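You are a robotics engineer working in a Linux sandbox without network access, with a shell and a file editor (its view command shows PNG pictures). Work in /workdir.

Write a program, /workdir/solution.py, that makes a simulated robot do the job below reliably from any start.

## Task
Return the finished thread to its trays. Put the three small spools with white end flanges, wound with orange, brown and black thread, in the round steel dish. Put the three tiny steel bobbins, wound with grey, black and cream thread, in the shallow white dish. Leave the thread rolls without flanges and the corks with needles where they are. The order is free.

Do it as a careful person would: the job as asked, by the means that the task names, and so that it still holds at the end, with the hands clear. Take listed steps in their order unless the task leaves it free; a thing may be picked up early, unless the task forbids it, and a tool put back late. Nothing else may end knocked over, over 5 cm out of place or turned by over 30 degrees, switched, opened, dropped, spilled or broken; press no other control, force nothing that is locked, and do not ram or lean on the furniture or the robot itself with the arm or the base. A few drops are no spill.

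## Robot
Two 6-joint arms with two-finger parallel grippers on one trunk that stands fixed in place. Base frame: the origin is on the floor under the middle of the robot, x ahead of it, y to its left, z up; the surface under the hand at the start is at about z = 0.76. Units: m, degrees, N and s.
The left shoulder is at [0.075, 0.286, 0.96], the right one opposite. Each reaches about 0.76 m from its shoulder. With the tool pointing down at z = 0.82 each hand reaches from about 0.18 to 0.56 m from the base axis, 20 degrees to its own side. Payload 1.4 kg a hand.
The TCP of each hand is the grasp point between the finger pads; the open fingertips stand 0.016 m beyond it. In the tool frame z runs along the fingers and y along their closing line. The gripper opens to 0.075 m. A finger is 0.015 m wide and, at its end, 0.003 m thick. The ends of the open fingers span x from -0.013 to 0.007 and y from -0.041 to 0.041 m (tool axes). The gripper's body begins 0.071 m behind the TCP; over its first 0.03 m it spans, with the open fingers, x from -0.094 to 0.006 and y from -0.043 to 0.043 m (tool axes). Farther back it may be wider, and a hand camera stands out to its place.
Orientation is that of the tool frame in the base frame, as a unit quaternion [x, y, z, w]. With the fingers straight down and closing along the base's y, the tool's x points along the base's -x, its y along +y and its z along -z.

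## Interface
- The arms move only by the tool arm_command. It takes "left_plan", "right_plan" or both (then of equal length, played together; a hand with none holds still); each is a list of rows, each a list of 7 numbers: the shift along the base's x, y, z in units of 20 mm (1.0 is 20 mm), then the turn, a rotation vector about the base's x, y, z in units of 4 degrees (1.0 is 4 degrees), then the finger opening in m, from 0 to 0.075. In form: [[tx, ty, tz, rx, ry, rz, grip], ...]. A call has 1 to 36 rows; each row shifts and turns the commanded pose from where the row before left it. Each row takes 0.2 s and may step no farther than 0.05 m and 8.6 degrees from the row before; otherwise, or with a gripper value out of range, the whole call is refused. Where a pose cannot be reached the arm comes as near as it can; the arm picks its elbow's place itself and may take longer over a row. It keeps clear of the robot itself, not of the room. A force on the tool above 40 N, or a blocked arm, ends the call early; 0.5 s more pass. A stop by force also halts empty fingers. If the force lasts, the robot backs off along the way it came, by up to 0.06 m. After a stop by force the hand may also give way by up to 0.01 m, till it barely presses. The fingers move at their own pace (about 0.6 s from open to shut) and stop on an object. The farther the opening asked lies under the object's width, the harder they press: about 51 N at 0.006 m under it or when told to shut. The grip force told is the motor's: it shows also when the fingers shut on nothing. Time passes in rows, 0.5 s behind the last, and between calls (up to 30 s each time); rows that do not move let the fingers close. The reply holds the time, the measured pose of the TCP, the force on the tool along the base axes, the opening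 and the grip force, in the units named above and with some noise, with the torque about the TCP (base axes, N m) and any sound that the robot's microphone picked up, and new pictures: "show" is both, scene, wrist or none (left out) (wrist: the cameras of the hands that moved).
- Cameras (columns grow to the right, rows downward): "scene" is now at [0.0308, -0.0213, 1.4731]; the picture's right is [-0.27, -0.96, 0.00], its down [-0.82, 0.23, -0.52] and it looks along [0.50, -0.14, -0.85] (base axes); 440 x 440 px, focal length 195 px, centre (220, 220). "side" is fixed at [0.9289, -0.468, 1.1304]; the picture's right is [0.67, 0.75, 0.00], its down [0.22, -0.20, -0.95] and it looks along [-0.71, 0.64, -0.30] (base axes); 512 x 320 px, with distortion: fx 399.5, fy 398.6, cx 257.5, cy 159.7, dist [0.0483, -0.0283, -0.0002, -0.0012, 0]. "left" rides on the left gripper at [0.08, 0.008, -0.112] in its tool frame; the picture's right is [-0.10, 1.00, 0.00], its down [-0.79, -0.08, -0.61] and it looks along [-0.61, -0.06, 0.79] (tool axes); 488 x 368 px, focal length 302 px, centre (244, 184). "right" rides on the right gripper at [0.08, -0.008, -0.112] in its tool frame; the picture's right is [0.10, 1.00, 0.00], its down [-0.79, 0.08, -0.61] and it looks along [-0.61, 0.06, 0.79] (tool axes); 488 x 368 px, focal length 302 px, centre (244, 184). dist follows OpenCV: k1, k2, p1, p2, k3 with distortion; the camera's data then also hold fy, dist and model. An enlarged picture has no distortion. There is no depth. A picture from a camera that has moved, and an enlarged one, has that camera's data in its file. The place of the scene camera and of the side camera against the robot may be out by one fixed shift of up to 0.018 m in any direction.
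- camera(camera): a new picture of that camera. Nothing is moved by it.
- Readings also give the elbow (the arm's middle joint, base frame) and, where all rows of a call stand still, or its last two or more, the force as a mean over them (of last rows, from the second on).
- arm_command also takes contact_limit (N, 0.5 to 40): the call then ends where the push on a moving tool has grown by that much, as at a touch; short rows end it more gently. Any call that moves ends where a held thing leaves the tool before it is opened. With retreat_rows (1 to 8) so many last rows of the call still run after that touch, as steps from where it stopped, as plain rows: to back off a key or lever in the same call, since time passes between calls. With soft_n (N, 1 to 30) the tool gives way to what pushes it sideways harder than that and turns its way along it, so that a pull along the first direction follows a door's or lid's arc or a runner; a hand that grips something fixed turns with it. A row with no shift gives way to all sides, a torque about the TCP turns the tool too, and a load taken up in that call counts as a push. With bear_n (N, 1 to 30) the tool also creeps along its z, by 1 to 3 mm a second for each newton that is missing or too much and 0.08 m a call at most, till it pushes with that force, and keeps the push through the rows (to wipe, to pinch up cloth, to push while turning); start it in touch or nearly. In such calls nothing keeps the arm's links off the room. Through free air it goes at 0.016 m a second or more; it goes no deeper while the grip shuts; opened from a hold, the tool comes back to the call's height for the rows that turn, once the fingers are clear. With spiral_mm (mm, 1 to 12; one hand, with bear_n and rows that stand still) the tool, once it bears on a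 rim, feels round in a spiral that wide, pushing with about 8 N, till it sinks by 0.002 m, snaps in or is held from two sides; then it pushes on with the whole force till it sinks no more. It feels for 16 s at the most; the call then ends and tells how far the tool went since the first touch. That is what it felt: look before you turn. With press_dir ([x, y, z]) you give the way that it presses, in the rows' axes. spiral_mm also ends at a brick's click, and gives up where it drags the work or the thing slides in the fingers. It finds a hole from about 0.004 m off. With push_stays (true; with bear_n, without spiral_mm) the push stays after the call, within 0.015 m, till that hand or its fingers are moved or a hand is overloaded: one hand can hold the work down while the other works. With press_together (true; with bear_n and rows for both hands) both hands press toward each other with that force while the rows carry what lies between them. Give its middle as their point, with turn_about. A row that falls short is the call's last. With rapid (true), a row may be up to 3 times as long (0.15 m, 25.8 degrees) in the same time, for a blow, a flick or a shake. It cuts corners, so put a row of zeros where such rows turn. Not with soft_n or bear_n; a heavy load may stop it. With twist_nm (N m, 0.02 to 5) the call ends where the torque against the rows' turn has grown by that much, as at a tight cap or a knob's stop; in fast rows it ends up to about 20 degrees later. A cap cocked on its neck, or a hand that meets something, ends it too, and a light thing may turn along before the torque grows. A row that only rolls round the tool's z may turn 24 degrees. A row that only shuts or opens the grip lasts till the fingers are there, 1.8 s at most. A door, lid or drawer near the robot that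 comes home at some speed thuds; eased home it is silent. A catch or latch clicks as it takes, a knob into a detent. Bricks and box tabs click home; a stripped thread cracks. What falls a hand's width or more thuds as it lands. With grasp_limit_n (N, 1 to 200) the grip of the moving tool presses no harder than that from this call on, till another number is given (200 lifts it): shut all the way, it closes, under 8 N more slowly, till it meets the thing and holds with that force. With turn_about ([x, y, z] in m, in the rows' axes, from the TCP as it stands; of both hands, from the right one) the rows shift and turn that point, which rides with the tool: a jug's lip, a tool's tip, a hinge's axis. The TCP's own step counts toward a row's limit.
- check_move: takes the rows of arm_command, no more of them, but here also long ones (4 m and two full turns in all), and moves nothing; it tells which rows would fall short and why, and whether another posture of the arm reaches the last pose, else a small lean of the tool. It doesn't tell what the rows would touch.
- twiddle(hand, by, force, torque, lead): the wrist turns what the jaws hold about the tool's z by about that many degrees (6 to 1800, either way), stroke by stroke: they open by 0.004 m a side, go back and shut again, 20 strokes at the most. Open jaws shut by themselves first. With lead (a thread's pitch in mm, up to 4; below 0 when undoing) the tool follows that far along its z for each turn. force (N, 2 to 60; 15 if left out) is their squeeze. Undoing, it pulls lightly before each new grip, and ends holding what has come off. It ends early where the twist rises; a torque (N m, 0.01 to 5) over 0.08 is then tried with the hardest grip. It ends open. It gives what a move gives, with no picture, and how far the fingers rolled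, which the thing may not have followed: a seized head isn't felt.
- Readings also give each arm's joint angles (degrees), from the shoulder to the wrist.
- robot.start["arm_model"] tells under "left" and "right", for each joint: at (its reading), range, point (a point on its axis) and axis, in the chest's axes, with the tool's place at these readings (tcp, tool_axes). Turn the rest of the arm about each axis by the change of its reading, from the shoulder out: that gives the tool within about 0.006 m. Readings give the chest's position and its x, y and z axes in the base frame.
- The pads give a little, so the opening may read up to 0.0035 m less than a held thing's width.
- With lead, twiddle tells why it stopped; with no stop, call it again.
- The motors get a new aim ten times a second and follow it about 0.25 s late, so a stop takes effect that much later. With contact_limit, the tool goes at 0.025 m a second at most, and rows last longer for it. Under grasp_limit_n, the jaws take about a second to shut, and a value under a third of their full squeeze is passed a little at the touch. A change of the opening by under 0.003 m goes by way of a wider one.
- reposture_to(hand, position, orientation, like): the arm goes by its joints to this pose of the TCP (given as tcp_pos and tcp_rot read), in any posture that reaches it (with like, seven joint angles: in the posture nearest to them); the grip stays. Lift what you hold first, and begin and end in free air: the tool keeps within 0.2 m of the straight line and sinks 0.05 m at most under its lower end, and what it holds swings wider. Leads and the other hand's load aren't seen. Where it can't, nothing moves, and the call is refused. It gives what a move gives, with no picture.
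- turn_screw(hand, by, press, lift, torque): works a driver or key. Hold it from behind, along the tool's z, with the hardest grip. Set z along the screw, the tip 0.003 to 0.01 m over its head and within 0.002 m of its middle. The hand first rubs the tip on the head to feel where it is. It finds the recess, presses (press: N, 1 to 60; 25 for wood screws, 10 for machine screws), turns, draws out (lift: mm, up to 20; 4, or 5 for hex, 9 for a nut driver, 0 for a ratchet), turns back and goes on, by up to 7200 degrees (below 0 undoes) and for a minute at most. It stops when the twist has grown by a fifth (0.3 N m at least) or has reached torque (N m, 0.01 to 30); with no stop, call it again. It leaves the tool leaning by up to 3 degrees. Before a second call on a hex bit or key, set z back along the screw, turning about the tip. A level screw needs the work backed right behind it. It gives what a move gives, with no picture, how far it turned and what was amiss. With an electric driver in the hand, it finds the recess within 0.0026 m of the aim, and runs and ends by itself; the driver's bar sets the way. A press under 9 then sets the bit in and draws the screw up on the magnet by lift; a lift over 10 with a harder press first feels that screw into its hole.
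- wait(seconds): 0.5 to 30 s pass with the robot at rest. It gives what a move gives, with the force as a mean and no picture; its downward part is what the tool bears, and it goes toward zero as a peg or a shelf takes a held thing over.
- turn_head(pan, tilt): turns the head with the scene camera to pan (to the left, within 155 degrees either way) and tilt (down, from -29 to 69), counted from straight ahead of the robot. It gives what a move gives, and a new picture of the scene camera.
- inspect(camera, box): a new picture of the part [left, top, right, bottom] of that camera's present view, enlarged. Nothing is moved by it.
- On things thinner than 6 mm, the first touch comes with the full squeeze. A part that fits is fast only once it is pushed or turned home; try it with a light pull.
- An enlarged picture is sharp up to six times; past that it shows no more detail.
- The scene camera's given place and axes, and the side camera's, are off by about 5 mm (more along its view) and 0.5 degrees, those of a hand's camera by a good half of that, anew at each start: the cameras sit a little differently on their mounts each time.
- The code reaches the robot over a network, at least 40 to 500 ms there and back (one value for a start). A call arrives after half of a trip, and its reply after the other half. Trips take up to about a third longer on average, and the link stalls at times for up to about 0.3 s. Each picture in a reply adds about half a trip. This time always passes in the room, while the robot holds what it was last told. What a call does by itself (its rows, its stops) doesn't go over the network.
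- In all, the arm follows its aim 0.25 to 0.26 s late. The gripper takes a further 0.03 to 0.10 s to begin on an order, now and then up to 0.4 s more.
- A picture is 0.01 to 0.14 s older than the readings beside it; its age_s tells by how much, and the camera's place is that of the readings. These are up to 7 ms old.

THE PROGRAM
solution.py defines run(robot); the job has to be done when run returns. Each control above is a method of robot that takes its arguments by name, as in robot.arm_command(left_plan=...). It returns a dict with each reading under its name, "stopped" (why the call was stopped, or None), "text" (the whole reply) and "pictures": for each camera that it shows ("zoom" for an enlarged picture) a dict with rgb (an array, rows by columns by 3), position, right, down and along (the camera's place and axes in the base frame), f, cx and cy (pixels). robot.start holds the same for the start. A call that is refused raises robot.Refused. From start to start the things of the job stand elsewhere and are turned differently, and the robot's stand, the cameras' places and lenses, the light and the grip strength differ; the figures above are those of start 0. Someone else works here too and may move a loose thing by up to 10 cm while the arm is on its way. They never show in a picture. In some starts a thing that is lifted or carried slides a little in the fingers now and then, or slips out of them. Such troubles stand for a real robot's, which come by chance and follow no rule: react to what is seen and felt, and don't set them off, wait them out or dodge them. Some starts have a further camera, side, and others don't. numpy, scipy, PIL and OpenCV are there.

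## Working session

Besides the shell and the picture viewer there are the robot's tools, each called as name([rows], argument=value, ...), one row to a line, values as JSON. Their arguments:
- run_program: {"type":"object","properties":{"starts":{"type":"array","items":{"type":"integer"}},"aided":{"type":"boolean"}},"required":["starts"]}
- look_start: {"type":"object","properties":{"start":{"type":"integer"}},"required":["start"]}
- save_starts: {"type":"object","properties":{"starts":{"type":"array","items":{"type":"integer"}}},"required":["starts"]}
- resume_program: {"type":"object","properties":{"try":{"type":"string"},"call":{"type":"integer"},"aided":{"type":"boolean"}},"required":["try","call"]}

Start 0 reads:
time_s: 0.0
left_tcp_pos: [0.2644, 0.072, 0.9937]
left_tcp_rot: [0.002, 1.0, 0.0, 0.004]
left_force: [-0.3, -0.4, 0.8]
left_ft_torque: [0.02, 0.01, -0.01]
left_gripper_width: 0.075
left_finger_force: 0.0
left_joint angles: [42.7, 14.1, 0.0, 85.5, 80.0, 90.3, 42.5]
left_elbow: [0.1213, 0.2432, 1.2172]
right_tcp_pos: [0.291, -0.1615, 0.9933]
right_tcp_rot: [0.0, 1.0, 0.004, 0.0]
right_force: [0.3, 0.4, 0.2]
right_ft_torque: [0.03, -0.01, 0.0]
right_gripper_width: 0.075
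right_finger_force: 0.1
right_joint angles: [26.5, 7.7, 0.0, 93.3, 78.8, 89.7, 26.5]
right_elbow: [0.1094, -0.2753, 1.223]
chest position: [0.0, 0.0, 0.96]
chest axes: [[1.0, -0.0002, 0.0], [0.0002, 1.0, 0.0], [0.0, 0.0, 1.0]]
head pan, tilt: [-15.5, 58.4]
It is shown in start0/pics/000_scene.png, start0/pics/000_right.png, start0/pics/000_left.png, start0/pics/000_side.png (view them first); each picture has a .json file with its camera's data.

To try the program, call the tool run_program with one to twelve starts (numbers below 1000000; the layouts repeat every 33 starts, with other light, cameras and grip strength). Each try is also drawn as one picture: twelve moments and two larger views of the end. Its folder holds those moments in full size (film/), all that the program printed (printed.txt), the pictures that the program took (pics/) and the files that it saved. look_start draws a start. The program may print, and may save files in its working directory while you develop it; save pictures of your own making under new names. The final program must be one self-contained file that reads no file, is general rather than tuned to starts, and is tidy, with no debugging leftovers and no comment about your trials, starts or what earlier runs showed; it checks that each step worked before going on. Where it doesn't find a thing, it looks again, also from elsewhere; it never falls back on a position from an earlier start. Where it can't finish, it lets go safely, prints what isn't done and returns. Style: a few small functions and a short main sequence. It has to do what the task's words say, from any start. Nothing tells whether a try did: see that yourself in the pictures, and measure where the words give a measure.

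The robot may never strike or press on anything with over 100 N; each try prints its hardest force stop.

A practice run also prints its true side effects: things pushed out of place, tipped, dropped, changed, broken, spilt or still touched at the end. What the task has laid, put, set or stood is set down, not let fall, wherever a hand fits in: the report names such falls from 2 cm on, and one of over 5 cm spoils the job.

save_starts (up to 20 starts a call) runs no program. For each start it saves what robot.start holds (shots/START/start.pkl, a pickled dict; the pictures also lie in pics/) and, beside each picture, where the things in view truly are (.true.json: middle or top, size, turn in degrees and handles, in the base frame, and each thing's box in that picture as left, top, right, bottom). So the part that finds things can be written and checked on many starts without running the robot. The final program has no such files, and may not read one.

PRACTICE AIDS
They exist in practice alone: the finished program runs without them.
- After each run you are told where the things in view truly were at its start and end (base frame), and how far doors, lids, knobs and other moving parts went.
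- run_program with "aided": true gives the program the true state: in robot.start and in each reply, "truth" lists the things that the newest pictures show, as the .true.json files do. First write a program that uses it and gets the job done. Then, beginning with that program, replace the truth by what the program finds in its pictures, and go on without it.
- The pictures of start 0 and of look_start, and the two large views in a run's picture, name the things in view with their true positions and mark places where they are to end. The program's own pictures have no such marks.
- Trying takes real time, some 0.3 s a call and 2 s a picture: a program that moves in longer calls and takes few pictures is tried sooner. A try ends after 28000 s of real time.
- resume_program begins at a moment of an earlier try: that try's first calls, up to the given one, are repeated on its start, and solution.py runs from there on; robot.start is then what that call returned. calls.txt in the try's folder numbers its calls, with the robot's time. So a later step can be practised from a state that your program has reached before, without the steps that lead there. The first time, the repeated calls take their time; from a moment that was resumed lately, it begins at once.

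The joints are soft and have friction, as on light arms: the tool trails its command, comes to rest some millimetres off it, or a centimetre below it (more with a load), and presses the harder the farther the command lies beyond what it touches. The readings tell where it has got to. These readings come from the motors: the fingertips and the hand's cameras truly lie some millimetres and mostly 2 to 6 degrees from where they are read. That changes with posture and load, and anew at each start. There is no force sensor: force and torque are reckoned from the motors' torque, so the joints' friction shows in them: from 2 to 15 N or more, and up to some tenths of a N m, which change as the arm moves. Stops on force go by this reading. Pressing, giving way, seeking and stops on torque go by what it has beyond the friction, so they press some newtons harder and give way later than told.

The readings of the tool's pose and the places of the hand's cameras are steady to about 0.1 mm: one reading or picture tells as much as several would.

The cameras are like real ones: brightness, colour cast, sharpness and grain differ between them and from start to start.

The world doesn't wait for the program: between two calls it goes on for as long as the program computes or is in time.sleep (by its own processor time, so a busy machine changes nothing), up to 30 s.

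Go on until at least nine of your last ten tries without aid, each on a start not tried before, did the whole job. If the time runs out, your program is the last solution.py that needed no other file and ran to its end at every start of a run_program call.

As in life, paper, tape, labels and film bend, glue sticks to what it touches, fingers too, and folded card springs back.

```bash
cd /workdir; ls -laR . | head -50; cat start0/pics/*.json; nproc; free -g; python -c "import cv2, scipy, numpy; print(cv2.__version__, scipy.__version__, numpy.__version__)"; pip list 2>/dev/null
```

```text
.:
total 16
drwxr-xr-x  4 agent agent 4096 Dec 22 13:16 .
drwxr-xr-x 22 root  root  4096 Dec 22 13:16 ..
drwxr-xr-x  2 agent agent 4096 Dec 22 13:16 pics
drwxr-xr-x  3 agent agent 4096 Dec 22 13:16 start0

./pics:
total 8
drwxr-xr-x 2 agent agent 4096 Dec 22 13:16 .
drwxr-xr-x 4 agent agent 4096 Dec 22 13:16 ..

./start0:
total 12
drwxr-xr-x 3 agent agent 4096 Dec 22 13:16 .
drwxr-xr-x 4 agent agent 4096 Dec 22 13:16 ..
drwxr-xr-x 2 agent agent 4096 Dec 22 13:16 pics

./start0/pics:
total 1096
drwxr-xr-x 2 agent agent   4096 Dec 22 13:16 .
drwxr-xr-x 3 agent agent   4096 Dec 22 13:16 ..
-rw-r--r-- 1 agent agent    198 Jan  1  1970 000_left.json
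-rw-r--r-- 1 agent agent 294872 Jan  1  1970 000_left.png
-rw-r--r-- 1 agent agent    199 Jan  1  1970 000_right.json
-rw-r--r-- 1 agent agent 290568 Jan  1  1970 000_right.png
-rw-r--r-- 1 agent agent    199 Jan  1  1970 000_scene.json
-rw-r--r-- 1 agent agent 258411 Jan  1  1970 000_scene.png
-rw-r--r-- 1 agent agent    275 Jan  1  1970 000_side.json
-rw-r--r-- 1 agent agent 248966 Jan  1  1970 000_side.png
{"position": [0.1831, 0.0803, 1.1047], "right": [0.1002, 0.9949, -0.0013], "down": [0.781, -0.0779, 0.6196], "along": [0.6163, -0.0631, -0.785], "f": 301.7, "cx": 244.0, "cy": 184.0, "age_s": 0.016}{"position": [0.2114, -0.1708, 1.1051], "right": [-0.0986, 0.9952, 0.0045], "down": [0.7868, 0.0752, 0.6127], "along": [0.6094, 0.0641, -0.7903], "f": 301.7, "cx": 244.0, "cy": 184.0, "age_s": 0.047}{"position": [0.0308, -0.0213, 1.4731], "right": [-0.2674, -0.9636, 0.0], "down": [-0.8211, 0.2278, -0.5234], "along": [0.5043, -0.1399, -0.8521], "f": 195.3, "cx": 220.0, "cy": 220.0, "age_s": 0.04}{"position": [0.9289, -0.468, 1.1304], "right": [0.6666, 0.7454, 0.0], "down": [0.2235, -0.1999, -0.954], "along": [-0.7111, 0.636, -0.2998], "f": 399.5, "cx": 257.5, "cy": 159.7, "fy": 398.6, "dist": [0.0483, -0.0283, -0.0002, -0.0012, 0], "model": "radial", "age_s": 0.101}2
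               total        used        free      shared  buff/cache   available
Mem:               3           0           3           0           0           3
Swap:              0           0           0
4.12.0 1.16.1 2.3.5
```

View /workdir/start0/pics/000_scene.png

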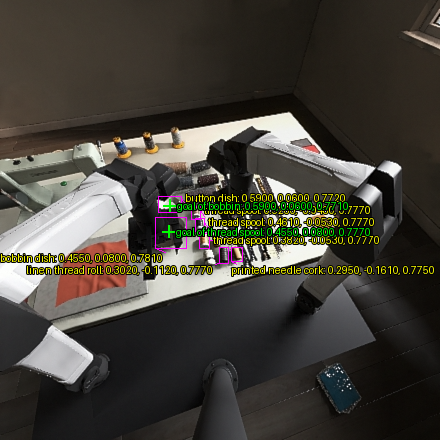

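View /workdir/start0/pics/000_right.png

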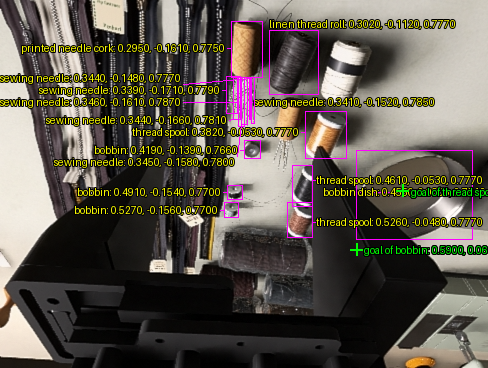

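View /workdir/start0/pics/000_left.png

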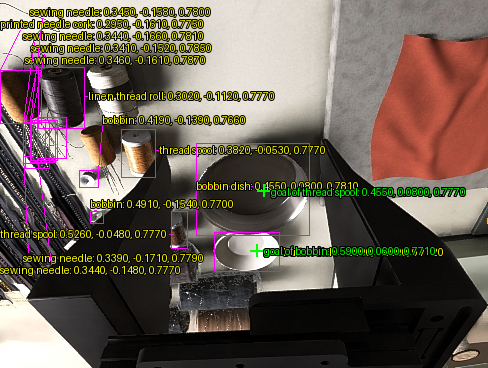

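View /workdir/start0/pics/000_side.png

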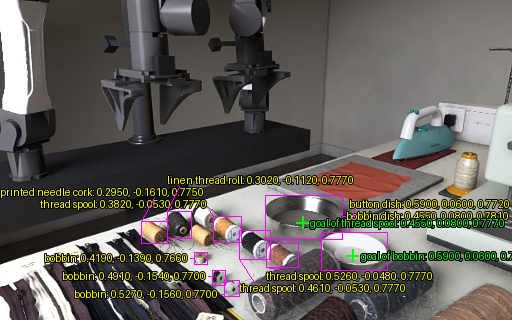

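save_starts(starts=[0,1,2,3,4,5,6,7,8,9,10,11,12,13,14,15,16,17,18,19])

```text
shots/0: start.pkl, pics/000_scene.true.json, pics/000_right.true.json, pics/000_left.true.json, pics/000_side.true.json
shots/1: start.pkl, pics/000_scene.true.json, pics/000_right.true.json, pics/000_left.true.json, pics/000_side.true.json
shots/2: start.pkl, pics/000_scene.true.json, pics/000_right.true.json, pics/000_left.true.json, pics/000_side.true.json
shots/3: start.pkl, pics/000_scene.true.json, pics/000_right.true.json, pics/000_left.true.json, pics/000_side.true.json
shots/4: start.pkl, pics/000_scene.true.json, pics/000_right.true.json, pics/000_left.true.json, pics/000_side.true.json
shots/5: start.pkl, pics/000_scene.true.json, pics/000_right.true.json, pics/000_left.true.json, pics/000_side.true.json
shots/6: start.pkl, pics/000_scene.true.json, pics/000_right.true.json, pics/000_left.true.json, pics/000_side.true.json
shots/7: start.pkl, pics/000_scene.true.json, pics/000_right.true.json, pics/000_left.true.json, pics/000_side.true.json
shots/8: start.pkl, pics/000_scene.true.json, pics/000_right.true.json, pics/000_left.true.json, pics/000_side.true.json
shots/9: start.pkl, pics/000_scene.true.json, pics/000_right.true.json, pics/000_left.true.json, pics/000_side.true.json
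shots/10: start.pkl, pics/000_scene.true.json, pics/000_right.true.json, pics/000_left.true.json, pics/000_side.true.json
shots/11: start.pkl, pics/000_scene.true.json, pics/000_right.true.json, pics/000_left.true.json, pics/000_side.true.json
shots/12: start.pkl, pics/000_scene.true.json, pics/000_right.true.json, pics/000_left.true.json, pics/000_side.true.json
shots/13: start.pkl, pics/000_scene.true.json, pics/000_right.true.json, pics/000_left.true.json, pics/000_side.true.json
shots/14: start.pkl, pics/000_scene.true.json, pics/000_right.true.json, pics/000_left.true.json, pics/000_side.true.json
shots/15: start.pkl, pics/000_scene.true.json, pics/000_right.true.json, pics/000_left.true.json, pics/000_side.true.json
shots/16: start.pkl, pics/000_scene.true.json, pics/000_right.true.json, pics/000_left.true.json, pics/000_side.true.json
shots/17: start.pkl, pics/000_scene.true.json, pics/000_right.true.json, pics/000_left.true.json, pics/000_side.true.json
shots/18: start.pkl, pics/000_scene.true.json, pics/000_right.true.json, pics/000_left.true.json, pics/000_side.true.json
shots/19: start.pkl, pics/000_scene.true.json, pics/000_right.true.json, pics/000_left.true.json, pics/000_side.true.json
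```

save_starts(starts=[20,21,22,23,24,25,26,27,28,29,30,31,32])

```text
shots/20: start.pkl, pics/000_scene.true.json, pics/000_right.true.json, pics/000_left.true.json, pics/000_side.true.json
shots/21: start.pkl, pics/000_scene.true.json, pics/000_right.true.json, pics/000_left.true.json, pics/000_side.true.json
shots/22: start.pkl, pics/000_scene.true.json, pics/000_right.true.json, pics/000_left.true.json, pics/000_side.true.json
shots/23: start.pkl, pics/000_scene.true.json, pics/000_right.true.json, pics/000_left.true.json, pics/000_side.true.json
shots/24: start.pkl, pics/000_scene.true.json, pics/000_right.true.json, pics/000_left.true.json, pics/000_side.true.json
shots/25: start.pkl, pics/000_scene.true.json, pics/000_right.true.json, pics/000_left.true.json, pics/000_side.true.json
shots/26: start.pkl, pics/000_scene.true.json, pics/000_right.true.json, pics/000_left.true.json, pics/000_side.true.json
shots/27: start.pkl, pics/000_scene.true.json, pics/000_right.true.json, pics/000_left.true.json, pics/000_side.true.json
shots/28: start.pkl, pics/000_scene.true.json, pics/000_right.true.json, pics/000_left.true.json, pics/000_side.true.json
shots/29: start.pkl, pics/000_scene.true.json, pics/000_right.true.json, pics/000_left.true.json, pics/000_side.true.json
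shots/30: start.pkl, pics/000_scene.true.json, pics/000_right.true.json, pics/000_left.true.json, pics/000_side.true.json
shots/31: start.pkl, pics/000_scene.true.json, pics/000_right.true.json, pics/000_left.true.json, pics/000_side.true.json
shots/32: start.pkl, pics/000_scene.true.json, pics/000_right.true.json, pics/000_left.true.json, pics/000_side.true.json
```

```bash
cd /workdir; ls shots/0 shots/0/pics; cat shots/0/pics/000_right.true.json; echo; cat shots/0/pics/000_scene.true.json; echo; python -c "
import pickle
d=pickle.load(open('shots/0/start.pkl','rb'))
for k,v in d.items():
    if k=='pictures':
        for c,p in v.items(): print(c,{a:(b if a!='rgb' else b.shape) for a,b in p.items()})
    else: print(k,repr(v))
"; python --version; which gcc g++ cc; python -c "import torch" ; python -c "import sklearn"; python -c "import matplotlib"
```

```text
shots/0:
pics
start.pkl

shots/0/pics:
000_left.json
000_left.png
000_left.true.json
000_right.json
000_right.png
000_right.true.json
000_scene.json
000_scene.png
000_scene.true.json
000_side.json
000_side.png
000_side.true.json
{"time_s": 0.0, "things": [{"name": "thread spool", "centre": [0.382, -0.053, 0.777], "size": [0.034, 0.034, 0.051], "yaw": -96.0, "tilt": 90, "foot_top_z": [0.76, 0.794], "box": [305, 111, 346, 158]}, {"name": "bobbin dish", "centre": [0.455, 0.08, 0.781], "size": [0.15, 0.146, 0.042], "yaw": -90.0, "tilt": 0, "foot_top_z": [0.76, 0.802], "box": [356, 150, 472, 239]}, {"name": "thread spool", "centre": [0.526, -0.048, 0.777], "size": [0.034, 0.034, 0.048], "yaw": -94.0, "tilt": 90, "foot_top_z": [0.76, 0.794], "box": [287, 202, 312, 237]}, {"name": "thread spool", "centre": [0.461, -0.053, 0.777], "size": [0.034, 0.034, 0.049], "yaw": -96.0, "tilt": 90, "foot_top_z": [0.76, 0.794], "box":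 [292, 165, 312, 206]}, {"name": "bobbin", "centre": [0.527, -0.156, 0.77], "size": [0.021, 0.021, 0.011], "yaw": -86.0, "tilt": 90, "foot_top_z": [0.76, 0.781], "box": [224, 202, 238, 217]}, {"name": "button dish", "centre": [0.59, 0.06, 0.772], "size": [0.11, 0.11, 0.024], "yaw": -90.0, "tilt": 0, "foot_top_z": [0.76, 0.784]}, {"name": "bobbin", "centre": [0.491, -0.154, 0.77], "size": [0.021, 0.021, 0.011], "yaw": -75.0, "tilt": 90, "foot_top_z": [0.76, 0.781], "box": [227, 185, 242, 199]}, {"name": "bobbin", "centre": [0.419, -0.139, 0.766], "size": [0.021, 0.021, 0.011], "yaw": 147.0, "tilt": 0, "foot_top_z": [0.76, 0.771], "box": [244, 140, 260, 158]}, {"name": "sewing needle", "centre": [0.346, -0.161, 0.787], "size": [0.01, 0.004, 0.066], "yaw": 56.0, "tilt": 90, "foot_top_z": [0.782, 0.792], "box": [238, 77, 244, 126]}, {"name": "sewing needle", "centre": [0.341, -0.152, 0.785], "size": [0.011, 0.007, 0.057], "yaw": 57.0, "tilt": 90, "foot_top_z": [0.779, 0.791], "box": [249, 77, 250, 119]}, {"name": "sewing needle", "centre": [0.344, -0.166, 0.781], "size": [0.007, 0.006, 0.061], "yaw": 56.0, "tilt": 90, "foot_top_z": [0.778, 0.785], "box": [233, 76, 240, 119]}, {"name": "printed needle cork", "centre": [0.295, -0.161, 0.775], "size": [0.029, 0.029, 0.049], "yaw": 64.0, "tilt": 90, "foot_top_z": [0.76, 0.789], "box": [231, 21, 262, 77]}, {"name": "sewing needle", "centre": [0.339, -0.171, 0.779], "size": [0.011, 0.013, 0.05], "yaw": 57.0, "tilt": 90, "foot_top_z": [0.773, 0.785], "box": [226, 76, 237, 113]}, {"name": "sewing needle", "centre": [0.345, -0.158, 0.78], "size": [0.006, 0.002, 0.063], "yaw": 56.0, "tilt": 90, "foot_top_z": [0.777, 0.783], "box": [241, 77, 247, 124]}, {"name": "linen thread roll", "centre": [0.302, -0.112, 0.777], "size": [0.033, 0.033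, 0.058], "yaw": -102.0, "tilt": 90, "foot_top_z": [0.76, 0.793], "box": [269, 30, 318, 94]}, {"name": "sewing needle", "centre": [0.344, -0.148, 0.777], "size": [0.008, 0.01, 0.062], "yaw": 57.0, "tilt": 90, "foot_top_z": [0.773, 0.781], "box": [251, 77, 254, 123]}]}
{"time_s": 0.0, "things": [{"name": "thread spool", "centre": [0.382, -0.053, 0.777], "size": [0.034, 0.034, 0.051], "yaw": -96.0, "tilt": 90, "foot_top_z": [0.76, 0.794], "box": [199, 233, 209, 248]}, {"name": "bobbin dish", "centre": [0.455, 0.08, 0.781], "size": [0.15, 0.146, 0.042], "yaw": -90.0, "tilt": 0, "foot_top_z": [0.76, 0.802], "box": [155, 217, 186, 248]}, {"name": "thread spool", "centre": [0.526, -0.048, 0.777], "size": [0.034, 0.034, 0.048], "yaw": -94.0, "tilt": 90, "foot_top_z": [0.76, 0.794], "box": [191, 206, 200, 219]}, {"name": "thread spool", "centre": [0.461, -0.053, 0.777], "size": [0.034, 0.034, 0.049], "yaw": -96.0, "tilt": 90, "foot_top_z": [0.76, 0.794], "box": [195, 218, 204, 231]}, {"name": "bobbin", "centre": [0.527, -0.156, 0.77], "size": [0.021, 0.021, 0.011], "yaw": -86.0, "tilt": 90, "foot_top_z": [0.76, 0.781]}, {"name": "button dish", "centre": [0.59, 0.06, 0.772], "size": [0.11, 0.11, 0.024], "yaw": -90.0, "tilt": 0, "foot_top_z": [0.76, 0.784], "box": [158, 196, 181, 212]}, {"name": "bobbin", "centre": [0.491, -0.154, 0.77], "size": [0.021, 0.021, 0.011], "yaw": -75.0, "tilt": 90, "foot_top_z": [0.76, 0.781]}, {"name": "bobbin", "centre": [0.419, -0.139, 0.766], "size": [0.021, 0.021, 0.011], "yaw": 147.0, "tilt": 0, "foot_top_z": [0.76, 0.771]}, {"name": "sewing needle", "centre": [0.346, -0.161, 0.787], "size": [0.01, 0.004, 0.066], "yaw": 56.0, "tilt": 90, "foot_top_z": [0.782, 0.792]}, {"name": "sewing needle", "centre": [0.341, -0.152, 0.785], "size": [0.011, 0.007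, 0.057], "yaw": 57.0, "tilt": 90, "foot_top_z": [0.779, 0.791]}, {"name": "sewing needle", "centre": [0.344, -0.166, 0.781], "size": [0.007, 0.006, 0.061], "yaw": 56.0, "tilt": 90, "foot_top_z": [0.778, 0.785]}, {"name": "printed needle cork", "centre": [0.295, -0.161, 0.775], "size": [0.029, 0.029, 0.049], "yaw": 64.0, "tilt": 90, "foot_top_z": [0.76, 0.789], "box": [231, 247, 242, 261]}, {"name": "sewing needle", "centre": [0.339, -0.171, 0.779], "size": [0.011, 0.013, 0.05], "yaw": 57.0, "tilt": 90, "foot_top_z": [0.773, 0.785]}, {"name": "sewing needle", "centre": [0.345, -0.158, 0.78], "size": [0.006, 0.002, 0.063], "yaw": 56.0, "tilt": 90, "foot_top_z": [0.777, 0.783]}, {"name": "linen thread roll", "centre": [0.302, -0.112, 0.777], "size": [0.033, 0.033, 0.058], "yaw": -102.0, "tilt": 90, "foot_top_z": [0.76, 0.793], "box": [219, 247, 228, 263]}, {"name": "sewing needle", "centre": [0.344, -0.148, 0.777], "size": [0.008, 0.01, 0.062], "yaw": 57.0, "tilt": 90, "foot_top_z": [0.773, 0.781]}]}
stopped None
text 'time_s: 0.0\nleft_tcp_pos: [0.2644, 0.072, 0.9937]\nleft_tcp_rot: [0.002, 1.0, 0.0, 0.004]\nleft_force: [-0.3, -0.4, 0.8]\nleft_ft_torque: [0.02, 0.01, -0.01]\nleft_gripper_width: 0.075\nleft_finger_force: 0.0\nleft_joint angles: [42.7, 14.1, 0.0, 85.5, 80.0, 90.3, 42.5]\nleft_elbow: [0.1213, 0.2432, 1.2172]\nright_tcp_pos: [0.291, -0.1615, 0.9933]\nright_tcp_rot: [0.0, 1.0, 0.004, 0.0]\nright_force: [0.3, 0.4, 0.2]\nright_ft_torque: [0.03, -0.01, 0.0]\nright_gripper_width: 0.075\nright_finger_force: 0.1\nright_joint angles: [26.5, 7.7, 0.0, 93.3, 78.8, 89.7, 26.5]\nright_elbow: [0.1094, -0.2753, 1.223]\nchest position: [0.0, 0.0, 0.96]\nchest axes: [[1.0, -0.0002, 0.0], [0.0002, 1.0, 0.0], [0.0, 0.0, 1.0]]\nhead pan, tilt: [-15.5, 58.4]'
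time_s 0.0
left_tcp_pos [0.2644, 0.072, 0.9937]
left_tcp_rot [0.002, 1.0, 0.0, 0.004]
left_force [-0.3, -0.4, 0.8]
left_ft_torque [0.02, 0.01, -0.01]
left_gripper_width 0.075
left_finger_force 0.0
left_joint angles [42.7, 14.1, 0.0, 85.5, 80.0, 90.3, 42.5]
left_elbow [0.1213, 0.2432, 1.2172]
right_tcp_pos [0.291, -0.1615, 0.9933]
right_tcp_rot [0.0, 1.0, 0.004, 0.0]
right_force [0.3, 0.4, 0.2]
right_ft_torque [0.03, -0.01, 0.0]
right_gripper_width 0.075
right_finger_force 0.1
right_joint angles [26.5, 7.7, 0.0, 93.3, 78.8, 89.7, 26.5]
right_elbow [0.1094, -0.2753, 1.223]
chest position [0.0, 0.0, 0.96]
chest axes [[1.0, -0.0002, 0.0], [0.0002, 1.0, 0.0], [0.0, 0.0, 1.0]]
head pan, tilt [-15.5, 58.4]
scene {'position': array([ 0.0308, -0.0213,  1.4731]), 'right': array([-0.2674, -0.9636,  0.    ]), 'down': array([-0.8211,  0.2278, -0.5234]), 'along': array([ 0.5043, -0.1399, -0.8521]), 'f': 195.3, 'cx': 220.0, 'cy': 220.0, 'age_s': 0.04, 'rgb': (440, 440, 3)}
right {'position': array([ 0.2114, -0.1708,  1.1051]), 'right': array([-0.0986,  0.9952,  0.0045]), 'down': array([0.7868, 0.0752, 0.6127]), 'along': array([ 0.6094,  0.0641, -0.7903]), 'f': 301.7, 'cx': 244.0, 'cy': 184.0, 'age_s': 0.047, 'rgb': (368, 488, 3)}
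left {'position': array([0.1831, 0.0803, 1.1047]), 'right': array([ 0.1002,  0.9949, -0.0013]), 'down': array([ 0.781 , -0.0779,  0.6196]), 'along': array([ 0.6163, -0.0631, -0.785 ]), 'f': 301.7, 'cx': 244.0, 'cy': 184.0, 'age_s': 0.016, 'rgb': (368, 488, 3)}
side {'position': array([ 0.9289, -0.468 ,  1.1304]), 'right': array([0.6666, 0.7454, 0.    ]), 'down': array([ 0.2235, -0.1999, -0.954 ]), 'along': array([-0.7111,  0.636 , -0.2998]), 'f': 399.5, 'cx': 257.5, 'cy': 159.7, 'fy': 398.6, 'dist': array([ 0.0483, -0.0283, -0.0002, -0.0012,  0.    ]), 'model': 'radial', 'age_s': 0.101, 'rgb': (320, 512, 3)}
arm_model {'left': {'at': [42.72, 14.05, 0.0, 85.54, 80.02, 90.35, 42.5], 'range': [[-148.0, 173.0], [-88.0, 118.0], [0.0, 0.0], [2.0, 175.0], [-88.0, 88.0], [2.0, 178.0], [-118.0, 118.0]], 'point': [[0.06, 0.3, -0.0409], [0.0747, 0.2864, 0.0], [0.0747, 0.2864, 0.0], [0.1218, 0.2429, 0.2561], [0.3066, 0.0722, 0.2744], [0.336, 0.0451, 0.2007], [0.3073, 0.0719, 0.1651]], 'axis': [[0.0, 0.0, -1.0], [0.6785, 0.7346, 0.0], [0.0, 0.0, 0.0], [0.6785, 0.7346, 0.0], [0.6785, 0.7346, 0.0], [0.7346, -0.6784, 0.0066], [-0.009, 0.0, 1.0]], 'slides': [False, False, False, False, False, False, False], 'tcp': [0.2645, 0.0721, 0.0337], 'tool_axes': [[-1.0, 0.0039, -0.009], [0.0039, 1.0, 0.0], [0.009, 0.0, -1.0]]}, 'right': {'at': [26.53, 7.69, 0.0, 93.33, 78.8, 89.66, 26.48], 'range': [[-148.0, 173.0], [-88.0, 118.0], [0.0, 0.0], [2.0, 175.0], [-88.0, 88.0], [2.0, 178.0], [-118.0, 118.0]], 'point': [[0.06, -0.3, -0.0409], [0.0779, -0.291, 0.0], [0.0779, -0.291, 0.0], [0.1095, -0.2753, 0.2616], [0.3349, -0.1627, 0.2737], [0.3705, -0.145, 0.1998], [0.3351, -0.1624, 0.1644]], 'axis': [[0.0, 0.0, 1.0], [-0.4466, 0.8947, 0.0], [0.0, 0.0, 0.0], [-0.4466, 0.8947, 0.0], [-0.4466, 0.8947, 0.0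], [-0.8947, -0.4466, -0.003], [0.0, 0.0067, -1.0]], 'slides': [False, False, False, False, False, False, False], 'tcp': [0.2911, -0.1616, 0.0334], 'tool_axes': [[-1.0, -0.0008, 0.0], [-0.0007, 1.0, 0.0067], [0.0, 0.0067, -1.0]]}}
Python 3.13.15which: no gcc in (/usr/local/sbin:/usr/local/bin:/usr/sbin:/usr/bin:/sbin:/bin)
which: no g++ in (/usr/local/sbin:/usr/local/bin:/usr/sbin:/usr/bin:/sbin:/bin)
which: no cc in (/usr/local/sbin:/usr/local/bin:/usr/sbin:/usr/bin:/sbin:/bin)
Traceback (most recent call last):
  File "<string>", line 1, in <module>
    import torch
ModuleNotFoundError: No module named 'torch'
Traceback (most recent call last):
  File "<string>", line 1, in <module>
    import sklearn
ModuleNotFoundError: No module named 'sklearn'
Traceback (most recent call last):
  File "<string>", line 1, in <module>
    import matplotlib
ModuleNotFoundError: No module named 'matplotlib'
```

```bash
cd /workdir; cat > t1.py <<'E'
import json,glob,pickle
for s in range(33):
    d=pickle.load(open(f'shots/{s}/start.pkl','rb'))
    T={}
    for f in glob.glob(f'shots/{s}/pics/*.true.json'):
        for t in json.load(open(f))['things']:
            T[(t['name'],tuple(t['centre']))]=t
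    print(s,'L',d['left_tcp_pos'],'R',d['right_tcp_pos'],'side' in d['pictures'], d['pictures']['right']['f'],d['pictures']['scene']['f'],d['chest position'])
    for n in ['thread spool','bobbin','bobbin dish','button dish']:
        print('    ',n[:8],' | '.join(f"{t['centre'][0]:.3f},{t['centre'][1]:.3f},{t['centre'][2]:.3f} y{t['yaw']:.0f} t{t['tilt']}" for k,t in sorted(T.items()) if k[0]==n),end='' if n=='bobbin dish' else '\n')
E
python t1.py
```

```text
0 L [0.2644, 0.072, 0.9937] R [0.291, -0.1615, 0.9933] True 301.7 195.3 [0.0, 0.0, 0.96]
     thread s 0.382,-0.053,0.777 y-96 t90 | 0.461,-0.053,0.777 y-96 t90 | 0.526,-0.048,0.777 y-94 t90
     bobbin 0.419,-0.139,0.766 y147 t0 | 0.491,-0.154,0.770 y-75 t90 | 0.527,-0.156,0.770 y-86 t90
     bobbin d 0.455,0.080,0.781 y-90 t0     button d 0.590,0.060,0.772 y-90 t0
1 L [0.3069, 0.1341, 0.9937] R [0.2604, -0.0817, 0.9929] True 301.7 172.1 [-0.0, -0.0001, 0.96]
     thread s 0.332,0.047,0.777 y-96 t90 | 0.411,0.047,0.777 y-96 t90 | 0.476,0.052,0.777 y-94 t90
     bobbin 0.393,-0.028,0.766 y-71 t0 | 0.441,-0.054,0.770 y-75 t90 | 0.477,-0.056,0.770 y-86 t90
     bobbin d 0.405,0.180,0.781 y-90 t0     button d 0.540,0.160,0.772 y-90 t0
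2 L [0.2642, 0.0685, 0.9935] R [0.2958, -0.1528, 1.0138] True 301.7 208.9 [-0.0001, 0.0001, 0.96]
     thread s 0.282,-0.053,0.777 y-96 t90 | 0.361,-0.053,0.777 y-96 t90 | 0.426,-0.048,0.777 y-94 t90
     bobbin 0.309,-0.156,0.766 y-48 t0 | 0.391,-0.154,0.770 y-75 t90 | 0.427,-0.156,0.770 y-86 t90
     bobbin d 0.355,0.080,0.781 y-90 t0     button d 0.490,0.060,0.772 y-90 t0
3 L [0.2915, 0.1634, 0.9935] R [0.2643, -0.0712, 0.993] True 301.7 206.5 [0.0001, -0.0, 0.96]
     thread s 0.282,0.047,0.777 y-96 t90 | 0.361,0.047,0.777 y-96 t90 | 0.426,0.052,0.777 y-94 t90
     bobbin 0.317,-0.036,0.766 y160 t0 | 0.391,-0.054,0.770 y-75 t90 | 0.427,-0.056,0.770 y-86 t90
     bobbin d 0.355,0.180,0.781 y-90 t0     button d 0.490,0.160,0.772 y-90 t0
4 L [0.2637, 0.0729, 0.9936] R [0.2992, -0.1448, 0.9935] True 301.7 191.1 [-0.0001, 0.0001, 0.96]
     thread s 0.332,-0.053,0.777 y-96 t90 | 0.411,-0.053,0.777 y-96 t90 | 0.476,-0.048,0.777 y-94 t90
     bobbin 0.406,-0.097,0.766 y-100 t0 | 0.441,-0.154,0.770 y-75 t90 | 0.477,-0.156,0.770 y-86 t90
     bobbin d 0.405,0.080,0.781 y-90 t0     button d 0.547,0.071,0.772 y-90 t0
5 L [0.3131, 0.1171, 0.9936] R [0.3079, -0.1247, 0.993] True 301.7 212.0 [-0.0, -0.0, 0.9599]
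     thread s 0.382,-0.003,0.777 y-96 t90 | 0.461,-0.003,0.777 y-96 t90 | 0.526,0.002,0.777 y-94 t90
     bobbin 0.432,-0.082,0.766 y-139 t0 | 0.491,-0.104,0.770 y-75 t90 | 0.527,-0.106,0.770 y-86 t90
     bobbin d 0.455,0.130,0.781 y-90 t0     button d 0.590,0.110,0.772 y-90 t0
6 L [0.3331, 0.2128, 0.9932] R [0.3101, -0.1226, 0.9946] True 301.7 221.7 [0.0001, 0.0, 0.9599]
     thread s 0.282,0.047,0.777 y-96 t90 | 0.361,0.047,0.777 y-96 t90 | 0.426,0.052,0.777 y-94 t90
     bobbin 0.360,-0.008,0.766 y-54 t0 | 0.391,-0.054,0.770 y-75 t90 | 0.427,-0.056,0.770 y-86 t90
     bobbin d 0.355,0.180,0.781 y-90 t0     button d 0.490,0.160,0.772 y-90 t0
7 L [0.2688, 0.0533, 0.9941] R [0.3316, -0.2139, 0.9935] True 301.7 185.8 [-0.0002, -0.0002, 0.9602]
     thread s 0.332,-0.053,0.777 y-96 t90 | 0.411,-0.053,0.777 y-96 t90 | 0.476,-0.048,0.777 y-94 t90
     bobbin 0.378,-0.148,0.766 y92 t0 | 0.441,-0.154,0.770 y-75 t90 | 0.477,-0.156,0.770 y-86 t90
     bobbin d 0.405,0.080,0.781 y-90 t0     button d 0.540,0.060,0.772 y-90 t0
8 L [0.2661, 0.0569, 0.9945] R [0.2929, -0.1575, 0.9933] True 301.7 176.4 [0.0001, 0.0003, 0.9599]
     thread s 0.282,-0.053,0.777 y-96 t90 | 0.361,-0.053,0.777 y-96 t90 | 0.426,-0.048,0.777 y-94 t90
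     bobbin 0.307,-0.155,0.766 y146 t0 | 0.391,-0.154,0.770 y-75 t90 | 0.427,-0.156,0.770 y-86 t90
     bobbin d 0.355,0.080,0.781 y-90 t0     button d 0.490,0.060,0.772 y-90 t0
9 L [0.3144, 0.117, 0.9953] R [0.3115, -0.1169, 0.9937] True 301.7 178.9 [-0.0, 0.0002, 0.9601]
     thread s 0.332,-0.003,0.777 y-96 t90 | 0.411,-0.003,0.777 y-96 t90 | 0.476,0.002,0.777 y-94 t90
     bobbin 0.406,-0.079,0.766 y-9 t0 | 0.441,-0.104,0.770 y-75 t90 | 0.477,-0.106,0.770 y-86 t90
     bobbin d 0.405,0.130,0.781 y-90 t0     button d 0.540,0.110,0.772 y-90 t0
10 L [0.3019, 0.1428, 0.9938] R [0.3038, -0.1357, 0.9932] True 301.7 173.9 [0.0001, 0.0002, 0.9599]
     thread s 0.332,-0.003,0.777 y-96 t90 | 0.411,-0.003,0.777 y-96 t90 | 0.476,0.002,0.777 y-94 t90
     bobbin 0.377,-0.094,0.766 y178 t0 | 0.441,-0.104,0.770 y-75 t90 | 0.477,-0.106,0.770 y-86 t90
     bobbin d 0.405,0.130,0.781 y-90 t0     button d 0.540,0.110,0.772 y-90 t0
11 L [0.3078, 0.1231, 0.9939] R [0.3024, -0.1399, 0.9939] True 301.7 217.0 [0.0001, -0.0001, 0.9601]
     thread s 0.382,-0.003,0.777 y-96 t90 | 0.461,-0.003,0.777 y-96 t90 | 0.526,0.002,0.777 y-94 t90
     bobbin 0.451,-0.064,0.766 y-164 t0 | 0.491,-0.104,0.770 y-75 t90 | 0.527,-0.106,0.770 y-86 t90
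     bobbin d 0.455,0.130,0.781 y-90 t0     button d 0.590,0.110,0.772 y-90 t0
12 L [0.2649, 0.0691, 0.9937] R [0.284, -0.1763, 0.9935] True 301.7 223.3 [0.0002, -0.0001, 0.9599]
     thread s 0.382,-0.053,0.777 y-96 t90 | 0.461,-0.053,0.777 y-96 t90 | 0.526,-0.048,0.777 y-94 t90
     bobbin 0.404,-0.155,0.766 y98 t0 | 0.491,-0.154,0.770 y-75 t90 | 0.527,-0.156,0.770 y-86 t90
     bobbin d 0.455,0.080,0.781 y-90 t0     button d 0.590,0.060,0.772 y-90 t0
13 L [0.2605, 0.0849, 0.9925] R [0.2924, -0.1593, 0.9936] True 301.7 213.9 [-0.0, -0.0001, 0.9601]
     thread s 0.332,-0.003,0.777 y-96 t90 | 0.411,-0.003,0.777 y-96 t90 | 0.476,0.002,0.777 y-94 t90
     bobbin 0.393,-0.100,0.766 y-79 t0 | 0.441,-0.104,0.770 y-75 t90 | 0.477,-0.106,0.770 y-86 t90
     bobbin d 0.405,0.130,0.781 y-90 t0     button d 0.540,0.110,0.772 y-90 t0
14 L [0.2606, 0.0858, 0.9934] R [0.2893, -0.1669, 0.9934] True 301.7 218.1 [-0.0001, 0.0, 0.96]
     thread s 0.332,-0.053,0.777 y-96 t90 | 0.411,-0.053,0.777 y-96 t90 | 0.476,-0.048,0.777 y-94 t90
     bobbin 0.370,-0.153,0.766 y-78 t0 | 0.441,-0.154,0.770 y-75 t90 | 0.477,-0.156,0.770 y-86 t90
     bobbin d 0.405,0.080,0.781 y-90 t0     button d 0.540,0.060,0.772 y-90 t0
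15 L [0.257, 0.088, 1.015] R [0.2903, -0.1631, 0.9935] True 301.7 165.5 [-0.0001, 0.0001, 0.9599]
     thread s 0.382,-0.053,0.777 y-96 t90 | 0.461,-0.053,0.777 y-96 t90 | 0.526,-0.048,0.777 y-94 t90
     bobbin 0.415,-0.140,0.766 y-13 t0 | 0.491,-0.154,0.770 y-75 t90 | 0.527,-0.156,0.770 y-86 t90
     bobbin d 0.455,0.080,0.781 y-90 t0     button d 0.590,0.060,0.772 y-90 t0
16 L [0.2578, 0.087, 1.0182] R [0.2525, -0.1008, 1.0169] True 301.7 167.4 [-0.0, 0.0001, 0.9601]
     thread s 0.382,-0.003,0.777 y-96 t90 | 0.461,-0.003,0.777 y-96 t90 | 0.526,0.002,0.777 y-94 t90
     bobbin 0.446,-0.107,0.766 y154 t0 | 0.491,-0.104,0.770 y-75 t90 | 0.527,-0.106,0.770 y-86 t90
     bobbin d 0.455,0.130,0.781 y-90 t0     button d 0.590,0.110,0.772 y-90 t0
17 L [0.2982, 0.1478, 1.0236] R [0.3042, -0.1387, 1.0154] True 301.7 221.6 [0.0001, 0.0001, 0.9602]
     thread s 0.332,-0.003,0.777 y-96 t90 | 0.411,-0.003,0.777 y-96 t90 | 0.476,0.002,0.777 y-94 t90
     bobbin 0.366,-0.084,0.766 y-24 t0 | 0.441,-0.104,0.770 y-75 t90 | 0.477,-0.106,0.770 y-86 t90
     bobbin d 0.405,0.130,0.781 y-90 t0     button d 0.540,0.110,0.772 y-90 t0
18 L [0.2699, 0.043, 0.9938] R [0.3155, -0.2381, 0.9936] True 301.7 183.2 [-0.0, -0.0002, 0.96]
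     thread s 0.282,-0.053,0.777 y-96 t90 | 0.361,-0.053,0.777 y-96 t90 | 0.426,-0.048,0.777 y-94 t90
     bobbin 0.334,-0.155,0.766 y136 t0 | 0.391,-0.154,0.770 y-75 t90 | 0.427,-0.156,0.770 y-86 t90
     bobbin d 0.355,0.080,0.781 y-90 t0     button d 0.490,0.060,0.772 y-90 t0
19 L [0.3117, 0.1155, 0.9935] R [0.315, -0.1116, 0.9935] True 301.7 187.8 [0.0, 0.0001, 0.9601]
     thread s 0.332,-0.003,0.777 y-96 t90 | 0.411,-0.003,0.777 y-96 t90 | 0.476,0.002,0.777 y-94 t90
     bobbin 0.387,-0.079,0.766 y138 t0 | 0.441,-0.104,0.770 y-75 t90 | 0.477,-0.106,0.770 y-86 t90
     bobbin d 0.405,0.130,0.781 y-90 t0     button d 0.540,0.110,0.772 y-90 t0
20 L [0.3016, 0.1458, 1.0147] R [0.2612, -0.0801, 0.9933] True 301.7 203.0 [0.0001, 0.0, 0.9599]
     thread s 0.332,0.047,0.777 y-96 t90 | 0.411,0.047,0.777 y-96 t90 | 0.476,0.052,0.777 y-94 t90
     bobbin 0.409,-0.006,0.766 y3 t0 | 0.441,-0.054,0.770 y-75 t90 | 0.477,-0.056,0.770 y-86 t90
     bobbin d 0.405,0.180,0.781 y-90 t0     button d 0.540,0.160,0.772 y-90 t0
21 L [0.2955, 0.1553, 0.9933] R [0.314, -0.1151, 0.9939] True 301.7 215.3 [0.0001, 0.0, 0.9602]
     thread s 0.382,-0.003,0.777 y-96 t90 | 0.461,-0.003,0.777 y-96 t90 | 0.526,0.002,0.777 y-94 t90
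     bobbin 0.423,-0.101,0.766 y13 t0 | 0.491,-0.104,0.770 y-75 t90 | 0.527,-0.106,0.770 y-86 t90
     bobbin d 0.455,0.130,0.781 y-90 t0     button d 0.590,0.110,0.772 y-90 t0
22 L [0.3081, 0.1307, 0.9938] R [0.2918, -0.1617, 0.9935] True 301.7 223.4 [0.0002, -0.0001, 0.9601]
     thread s 0.382,-0.003,0.777 y-96 t90 | 0.461,-0.003,0.777 y-96 t90 | 0.526,0.002,0.777 y-94 t90
     bobbin 0.423,-0.087,0.766 y-14 t0 | 0.491,-0.104,0.770 y-75 t90 | 0.527,-0.106,0.770 y-86 t90
     bobbin d 0.455,0.130,0.781 y-90 t0     button d 0.590,0.110,0.772 y-90 t0
23 L [0.3066, 0.1316, 0.9938] R [0.2558, -0.0976, 1.0149] True 301.7 218.0 [-0.0001, -0.0, 0.9601]
     thread s 0.332,-0.003,0.777 y-96 t90 | 0.411,-0.003,0.777 y-96 t90 | 0.476,0.002,0.777 y-94 t90
     bobbin 0.372,-0.100,0.766 y-96 t0 | 0.441,-0.104,0.770 y-75 t90 | 0.477,-0.106,0.770 y-86 t90
     bobbin d 0.405,0.130,0.781 y-90 t0     button d 0.540,0.110,0.772 y-90 t0
24 L [0.2878, 0.1698, 0.9935] R [0.3086, -0.1279, 0.9935] True 301.7 177.6 [-0.0, 0.0001, 0.9599]
     thread s 0.332,0.047,0.777 y-96 t90 | 0.411,0.047,0.777 y-96 t90 | 0.476,0.052,0.777 y-94 t90
     bobbin 0.404,-0.032,0.766 y49 t0 | 0.441,-0.054,0.770 y-75 t90 | 0.477,-0.056,0.770 y-86 t90
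     bobbin d 0.405,0.180,0.781 y-90 t0     button d 0.540,0.160,0.772 y-90 t0
25 L [0.3076, 0.13, 0.9928] R [0.3111, -0.1194, 0.9937] True 301.7 217.6 [0.0001, -0.0001, 0.9601]
     thread s 0.282,-0.003,0.777 y-96 t90 | 0.361,-0.003,0.777 y-96 t90 | 0.426,0.002,0.777 y-94 t90
     bobbin 0.345,-0.109,0.766 y-77 t0 | 0.391,-0.104,0.770 y-75 t90 | 0.427,-0.106,0.770 y-86 t90
     bobbin d 0.355,0.130,0.781 y-90 t0     button d 0.490,0.110,0.772 y-90 t0
26 L [0.3031, 0.1364, 1.0143] R [0.3043, -0.1307, 0.9931] True 301.7 189.2 [-0.0001, 0.0, 0.96]
     thread s 0.332,0.047,0.777 y-96 t90 | 0.411,0.047,0.777 y-96 t90 | 0.476,0.052,0.777 y-94 t90
     bobbin 0.398,-0.056,0.766 y5 t0 | 0.441,-0.054,0.770 y-75 t90 | 0.477,-0.056,0.770 y-86 t90
     bobbin d 0.405,0.180,0.781 y-90 t0     button d 0.540,0.160,0.772 y-90 t0
27 L [0.2578, 0.0869, 0.9935] R [0.2586, -0.0891, 0.9935] True 301.7 223.2 [-0.0001, 0.0001, 0.96]
     thread s 0.382,-0.003,0.777 y-96 t90 | 0.461,-0.003,0.777 y-96 t90 | 0.526,0.002,0.777 y-94 t90
     bobbin 0.451,-0.062,0.766 y-109 t0 | 0.491,-0.104,0.770 y-75 t90 | 0.527,-0.106,0.770 y-86 t90
     bobbin d 0.455,0.130,0.781 y-90 t0     button d 0.590,0.110,0.772 y-90 t0
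28 L [0.2618, 0.08, 0.9936] R [0.3138, -0.2387, 0.9935] True 301.7 211.9 [0.0, 0.0, 0.9597]
     thread s 0.282,-0.053,0.777 y-96 t90 | 0.361,-0.053,0.777 y-96 t90 | 0.426,-0.048,0.777 y-94 t90
     bobbin 0.322,-0.148,0.766 y143 t0 | 0.391,-0.154,0.770 y-75 t90 | 0.427,-0.156,0.770 y-86 t90
     bobbin d 0.355,0.080,0.781 y-90 t0     button d 0.490,0.060,0.772 y-90 t0
29 L [0.3005, 0.1461, 0.9937] R [0.3148, -0.1136, 0.9941] True 301.7 227.6 [0.0001, -0.0001, 0.96]
     thread s 0.282,0.047,0.777 y-96 t90 | 0.361,0.047,0.777 y-96 t90 | 0.426,0.052,0.777 y-94 t90
     bobbin 0.319,-0.045,0.766 y178 t0 | 0.391,-0.054,0.770 y-75 t90 | 0.427,-0.056,0.770 y-86 t90
     bobbin d 0.355,0.180,0.781 y-90 t0     button d 0.490,0.160,0.772 y-90 t0
30 L [0.2606, 0.0838, 0.9937] R [0.249, -0.1093, 1.019] True 301.7 166.5 [-0.0001, 0.0001, 0.9601]
     thread s 0.332,-0.003,0.777 y-96 t90 | 0.411,-0.003,0.777 y-96 t90 | 0.476,0.002,0.777 y-94 t90
     bobbin 0.378,-0.087,0.766 y177 t0 | 0.441,-0.104,0.770 y-75 t90 | 0.477,-0.106,0.770 y-86 t90
     bobbin d 0.405,0.130,0.781 y-90 t0     button d 0.540,0.110,0.772 y-90 t0
31 L [0.2579, 0.0902, 1.0229] R [0.3045, -0.146, 0.9967] True 301.7 195.0 [-0.0001, 0.0001, 0.96]
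     thread s 0.382,-0.003,0.777 y-96 t90 | 0.461,-0.003,0.777 y-96 t90 | 0.526,0.002,0.777 y-94 t90
     bobbin 0.413,-0.099,0.766 y-136 t0 | 0.491,-0.104,0.770 y-75 t90 | 0.527,-0.106,0.770 y-86 t90
     bobbin d 0.455,0.130,0.781 y-90 t0     button d 0.590,0.110,0.772 y-90 t0
32 L [0.3074, 0.1314, 0.9931] R [0.267, -0.0594, 0.9933] True 301.7 164.6 [-0.0, 0.0, 0.9601]
     thread s 0.332,0.047,0.777 y-96 t90 | 0.411,0.047,0.777 y-96 t90 | 0.476,0.052,0.777 y-94 t90
     bobbin 0.386,-0.059,0.766 y-85 t0 | 0.441,-0.054,0.770 y-75 t90 | 0.477,-0.056,0.770 y-86 t90
     bobbin d 0.405,0.180,0.781 y-90 t0     button d 0.540,0.160,0.772 y-90 t0
```

```bash
cd /workdir; cat > mont.py <<'E'
import cv2,sys,numpy as np
def mont(files,out,cols,scale=1.0):
    ims=[cv2.imread(f) if isinstance(f,str) else f for f in files]
    ims=[cv2.resize(i,None,fx=scale,fy=scale,interpolation=cv2.INTER_CUBIC if scale>1 else cv2.INTER_AREA) for i in ims]
    h=max(i.shape[0] for i in ims);w=max(i.shape[1] for i in ims)
    rows=(len(ims)+cols-1)//cols
    M=np.zeros((rows*h,cols*w,3),np.uint8)
    for k,i in enumerate(ims):
        M[k//cols*h:k//cols*h+i.shape[0],k%cols*w:k%cols*w+i.shape[1]]=i
    cv2.imwrite(out,M)
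if __name__=='__main__':
    mont(sys.argv[4:],sys.argv[1],int(sys.argv[2]),float(sys.argv[3]))
E
mkdir -p v; python mont.py v/a.png 3 1 shots/{0,1,2,3,4,5,6,7,8}/pics/000_side.png;python mont.py v/b.png 3 1 shots/{0,1,2,3,4,5,6,7,8}/pics/000_right.png
```

```text
(no output)
```

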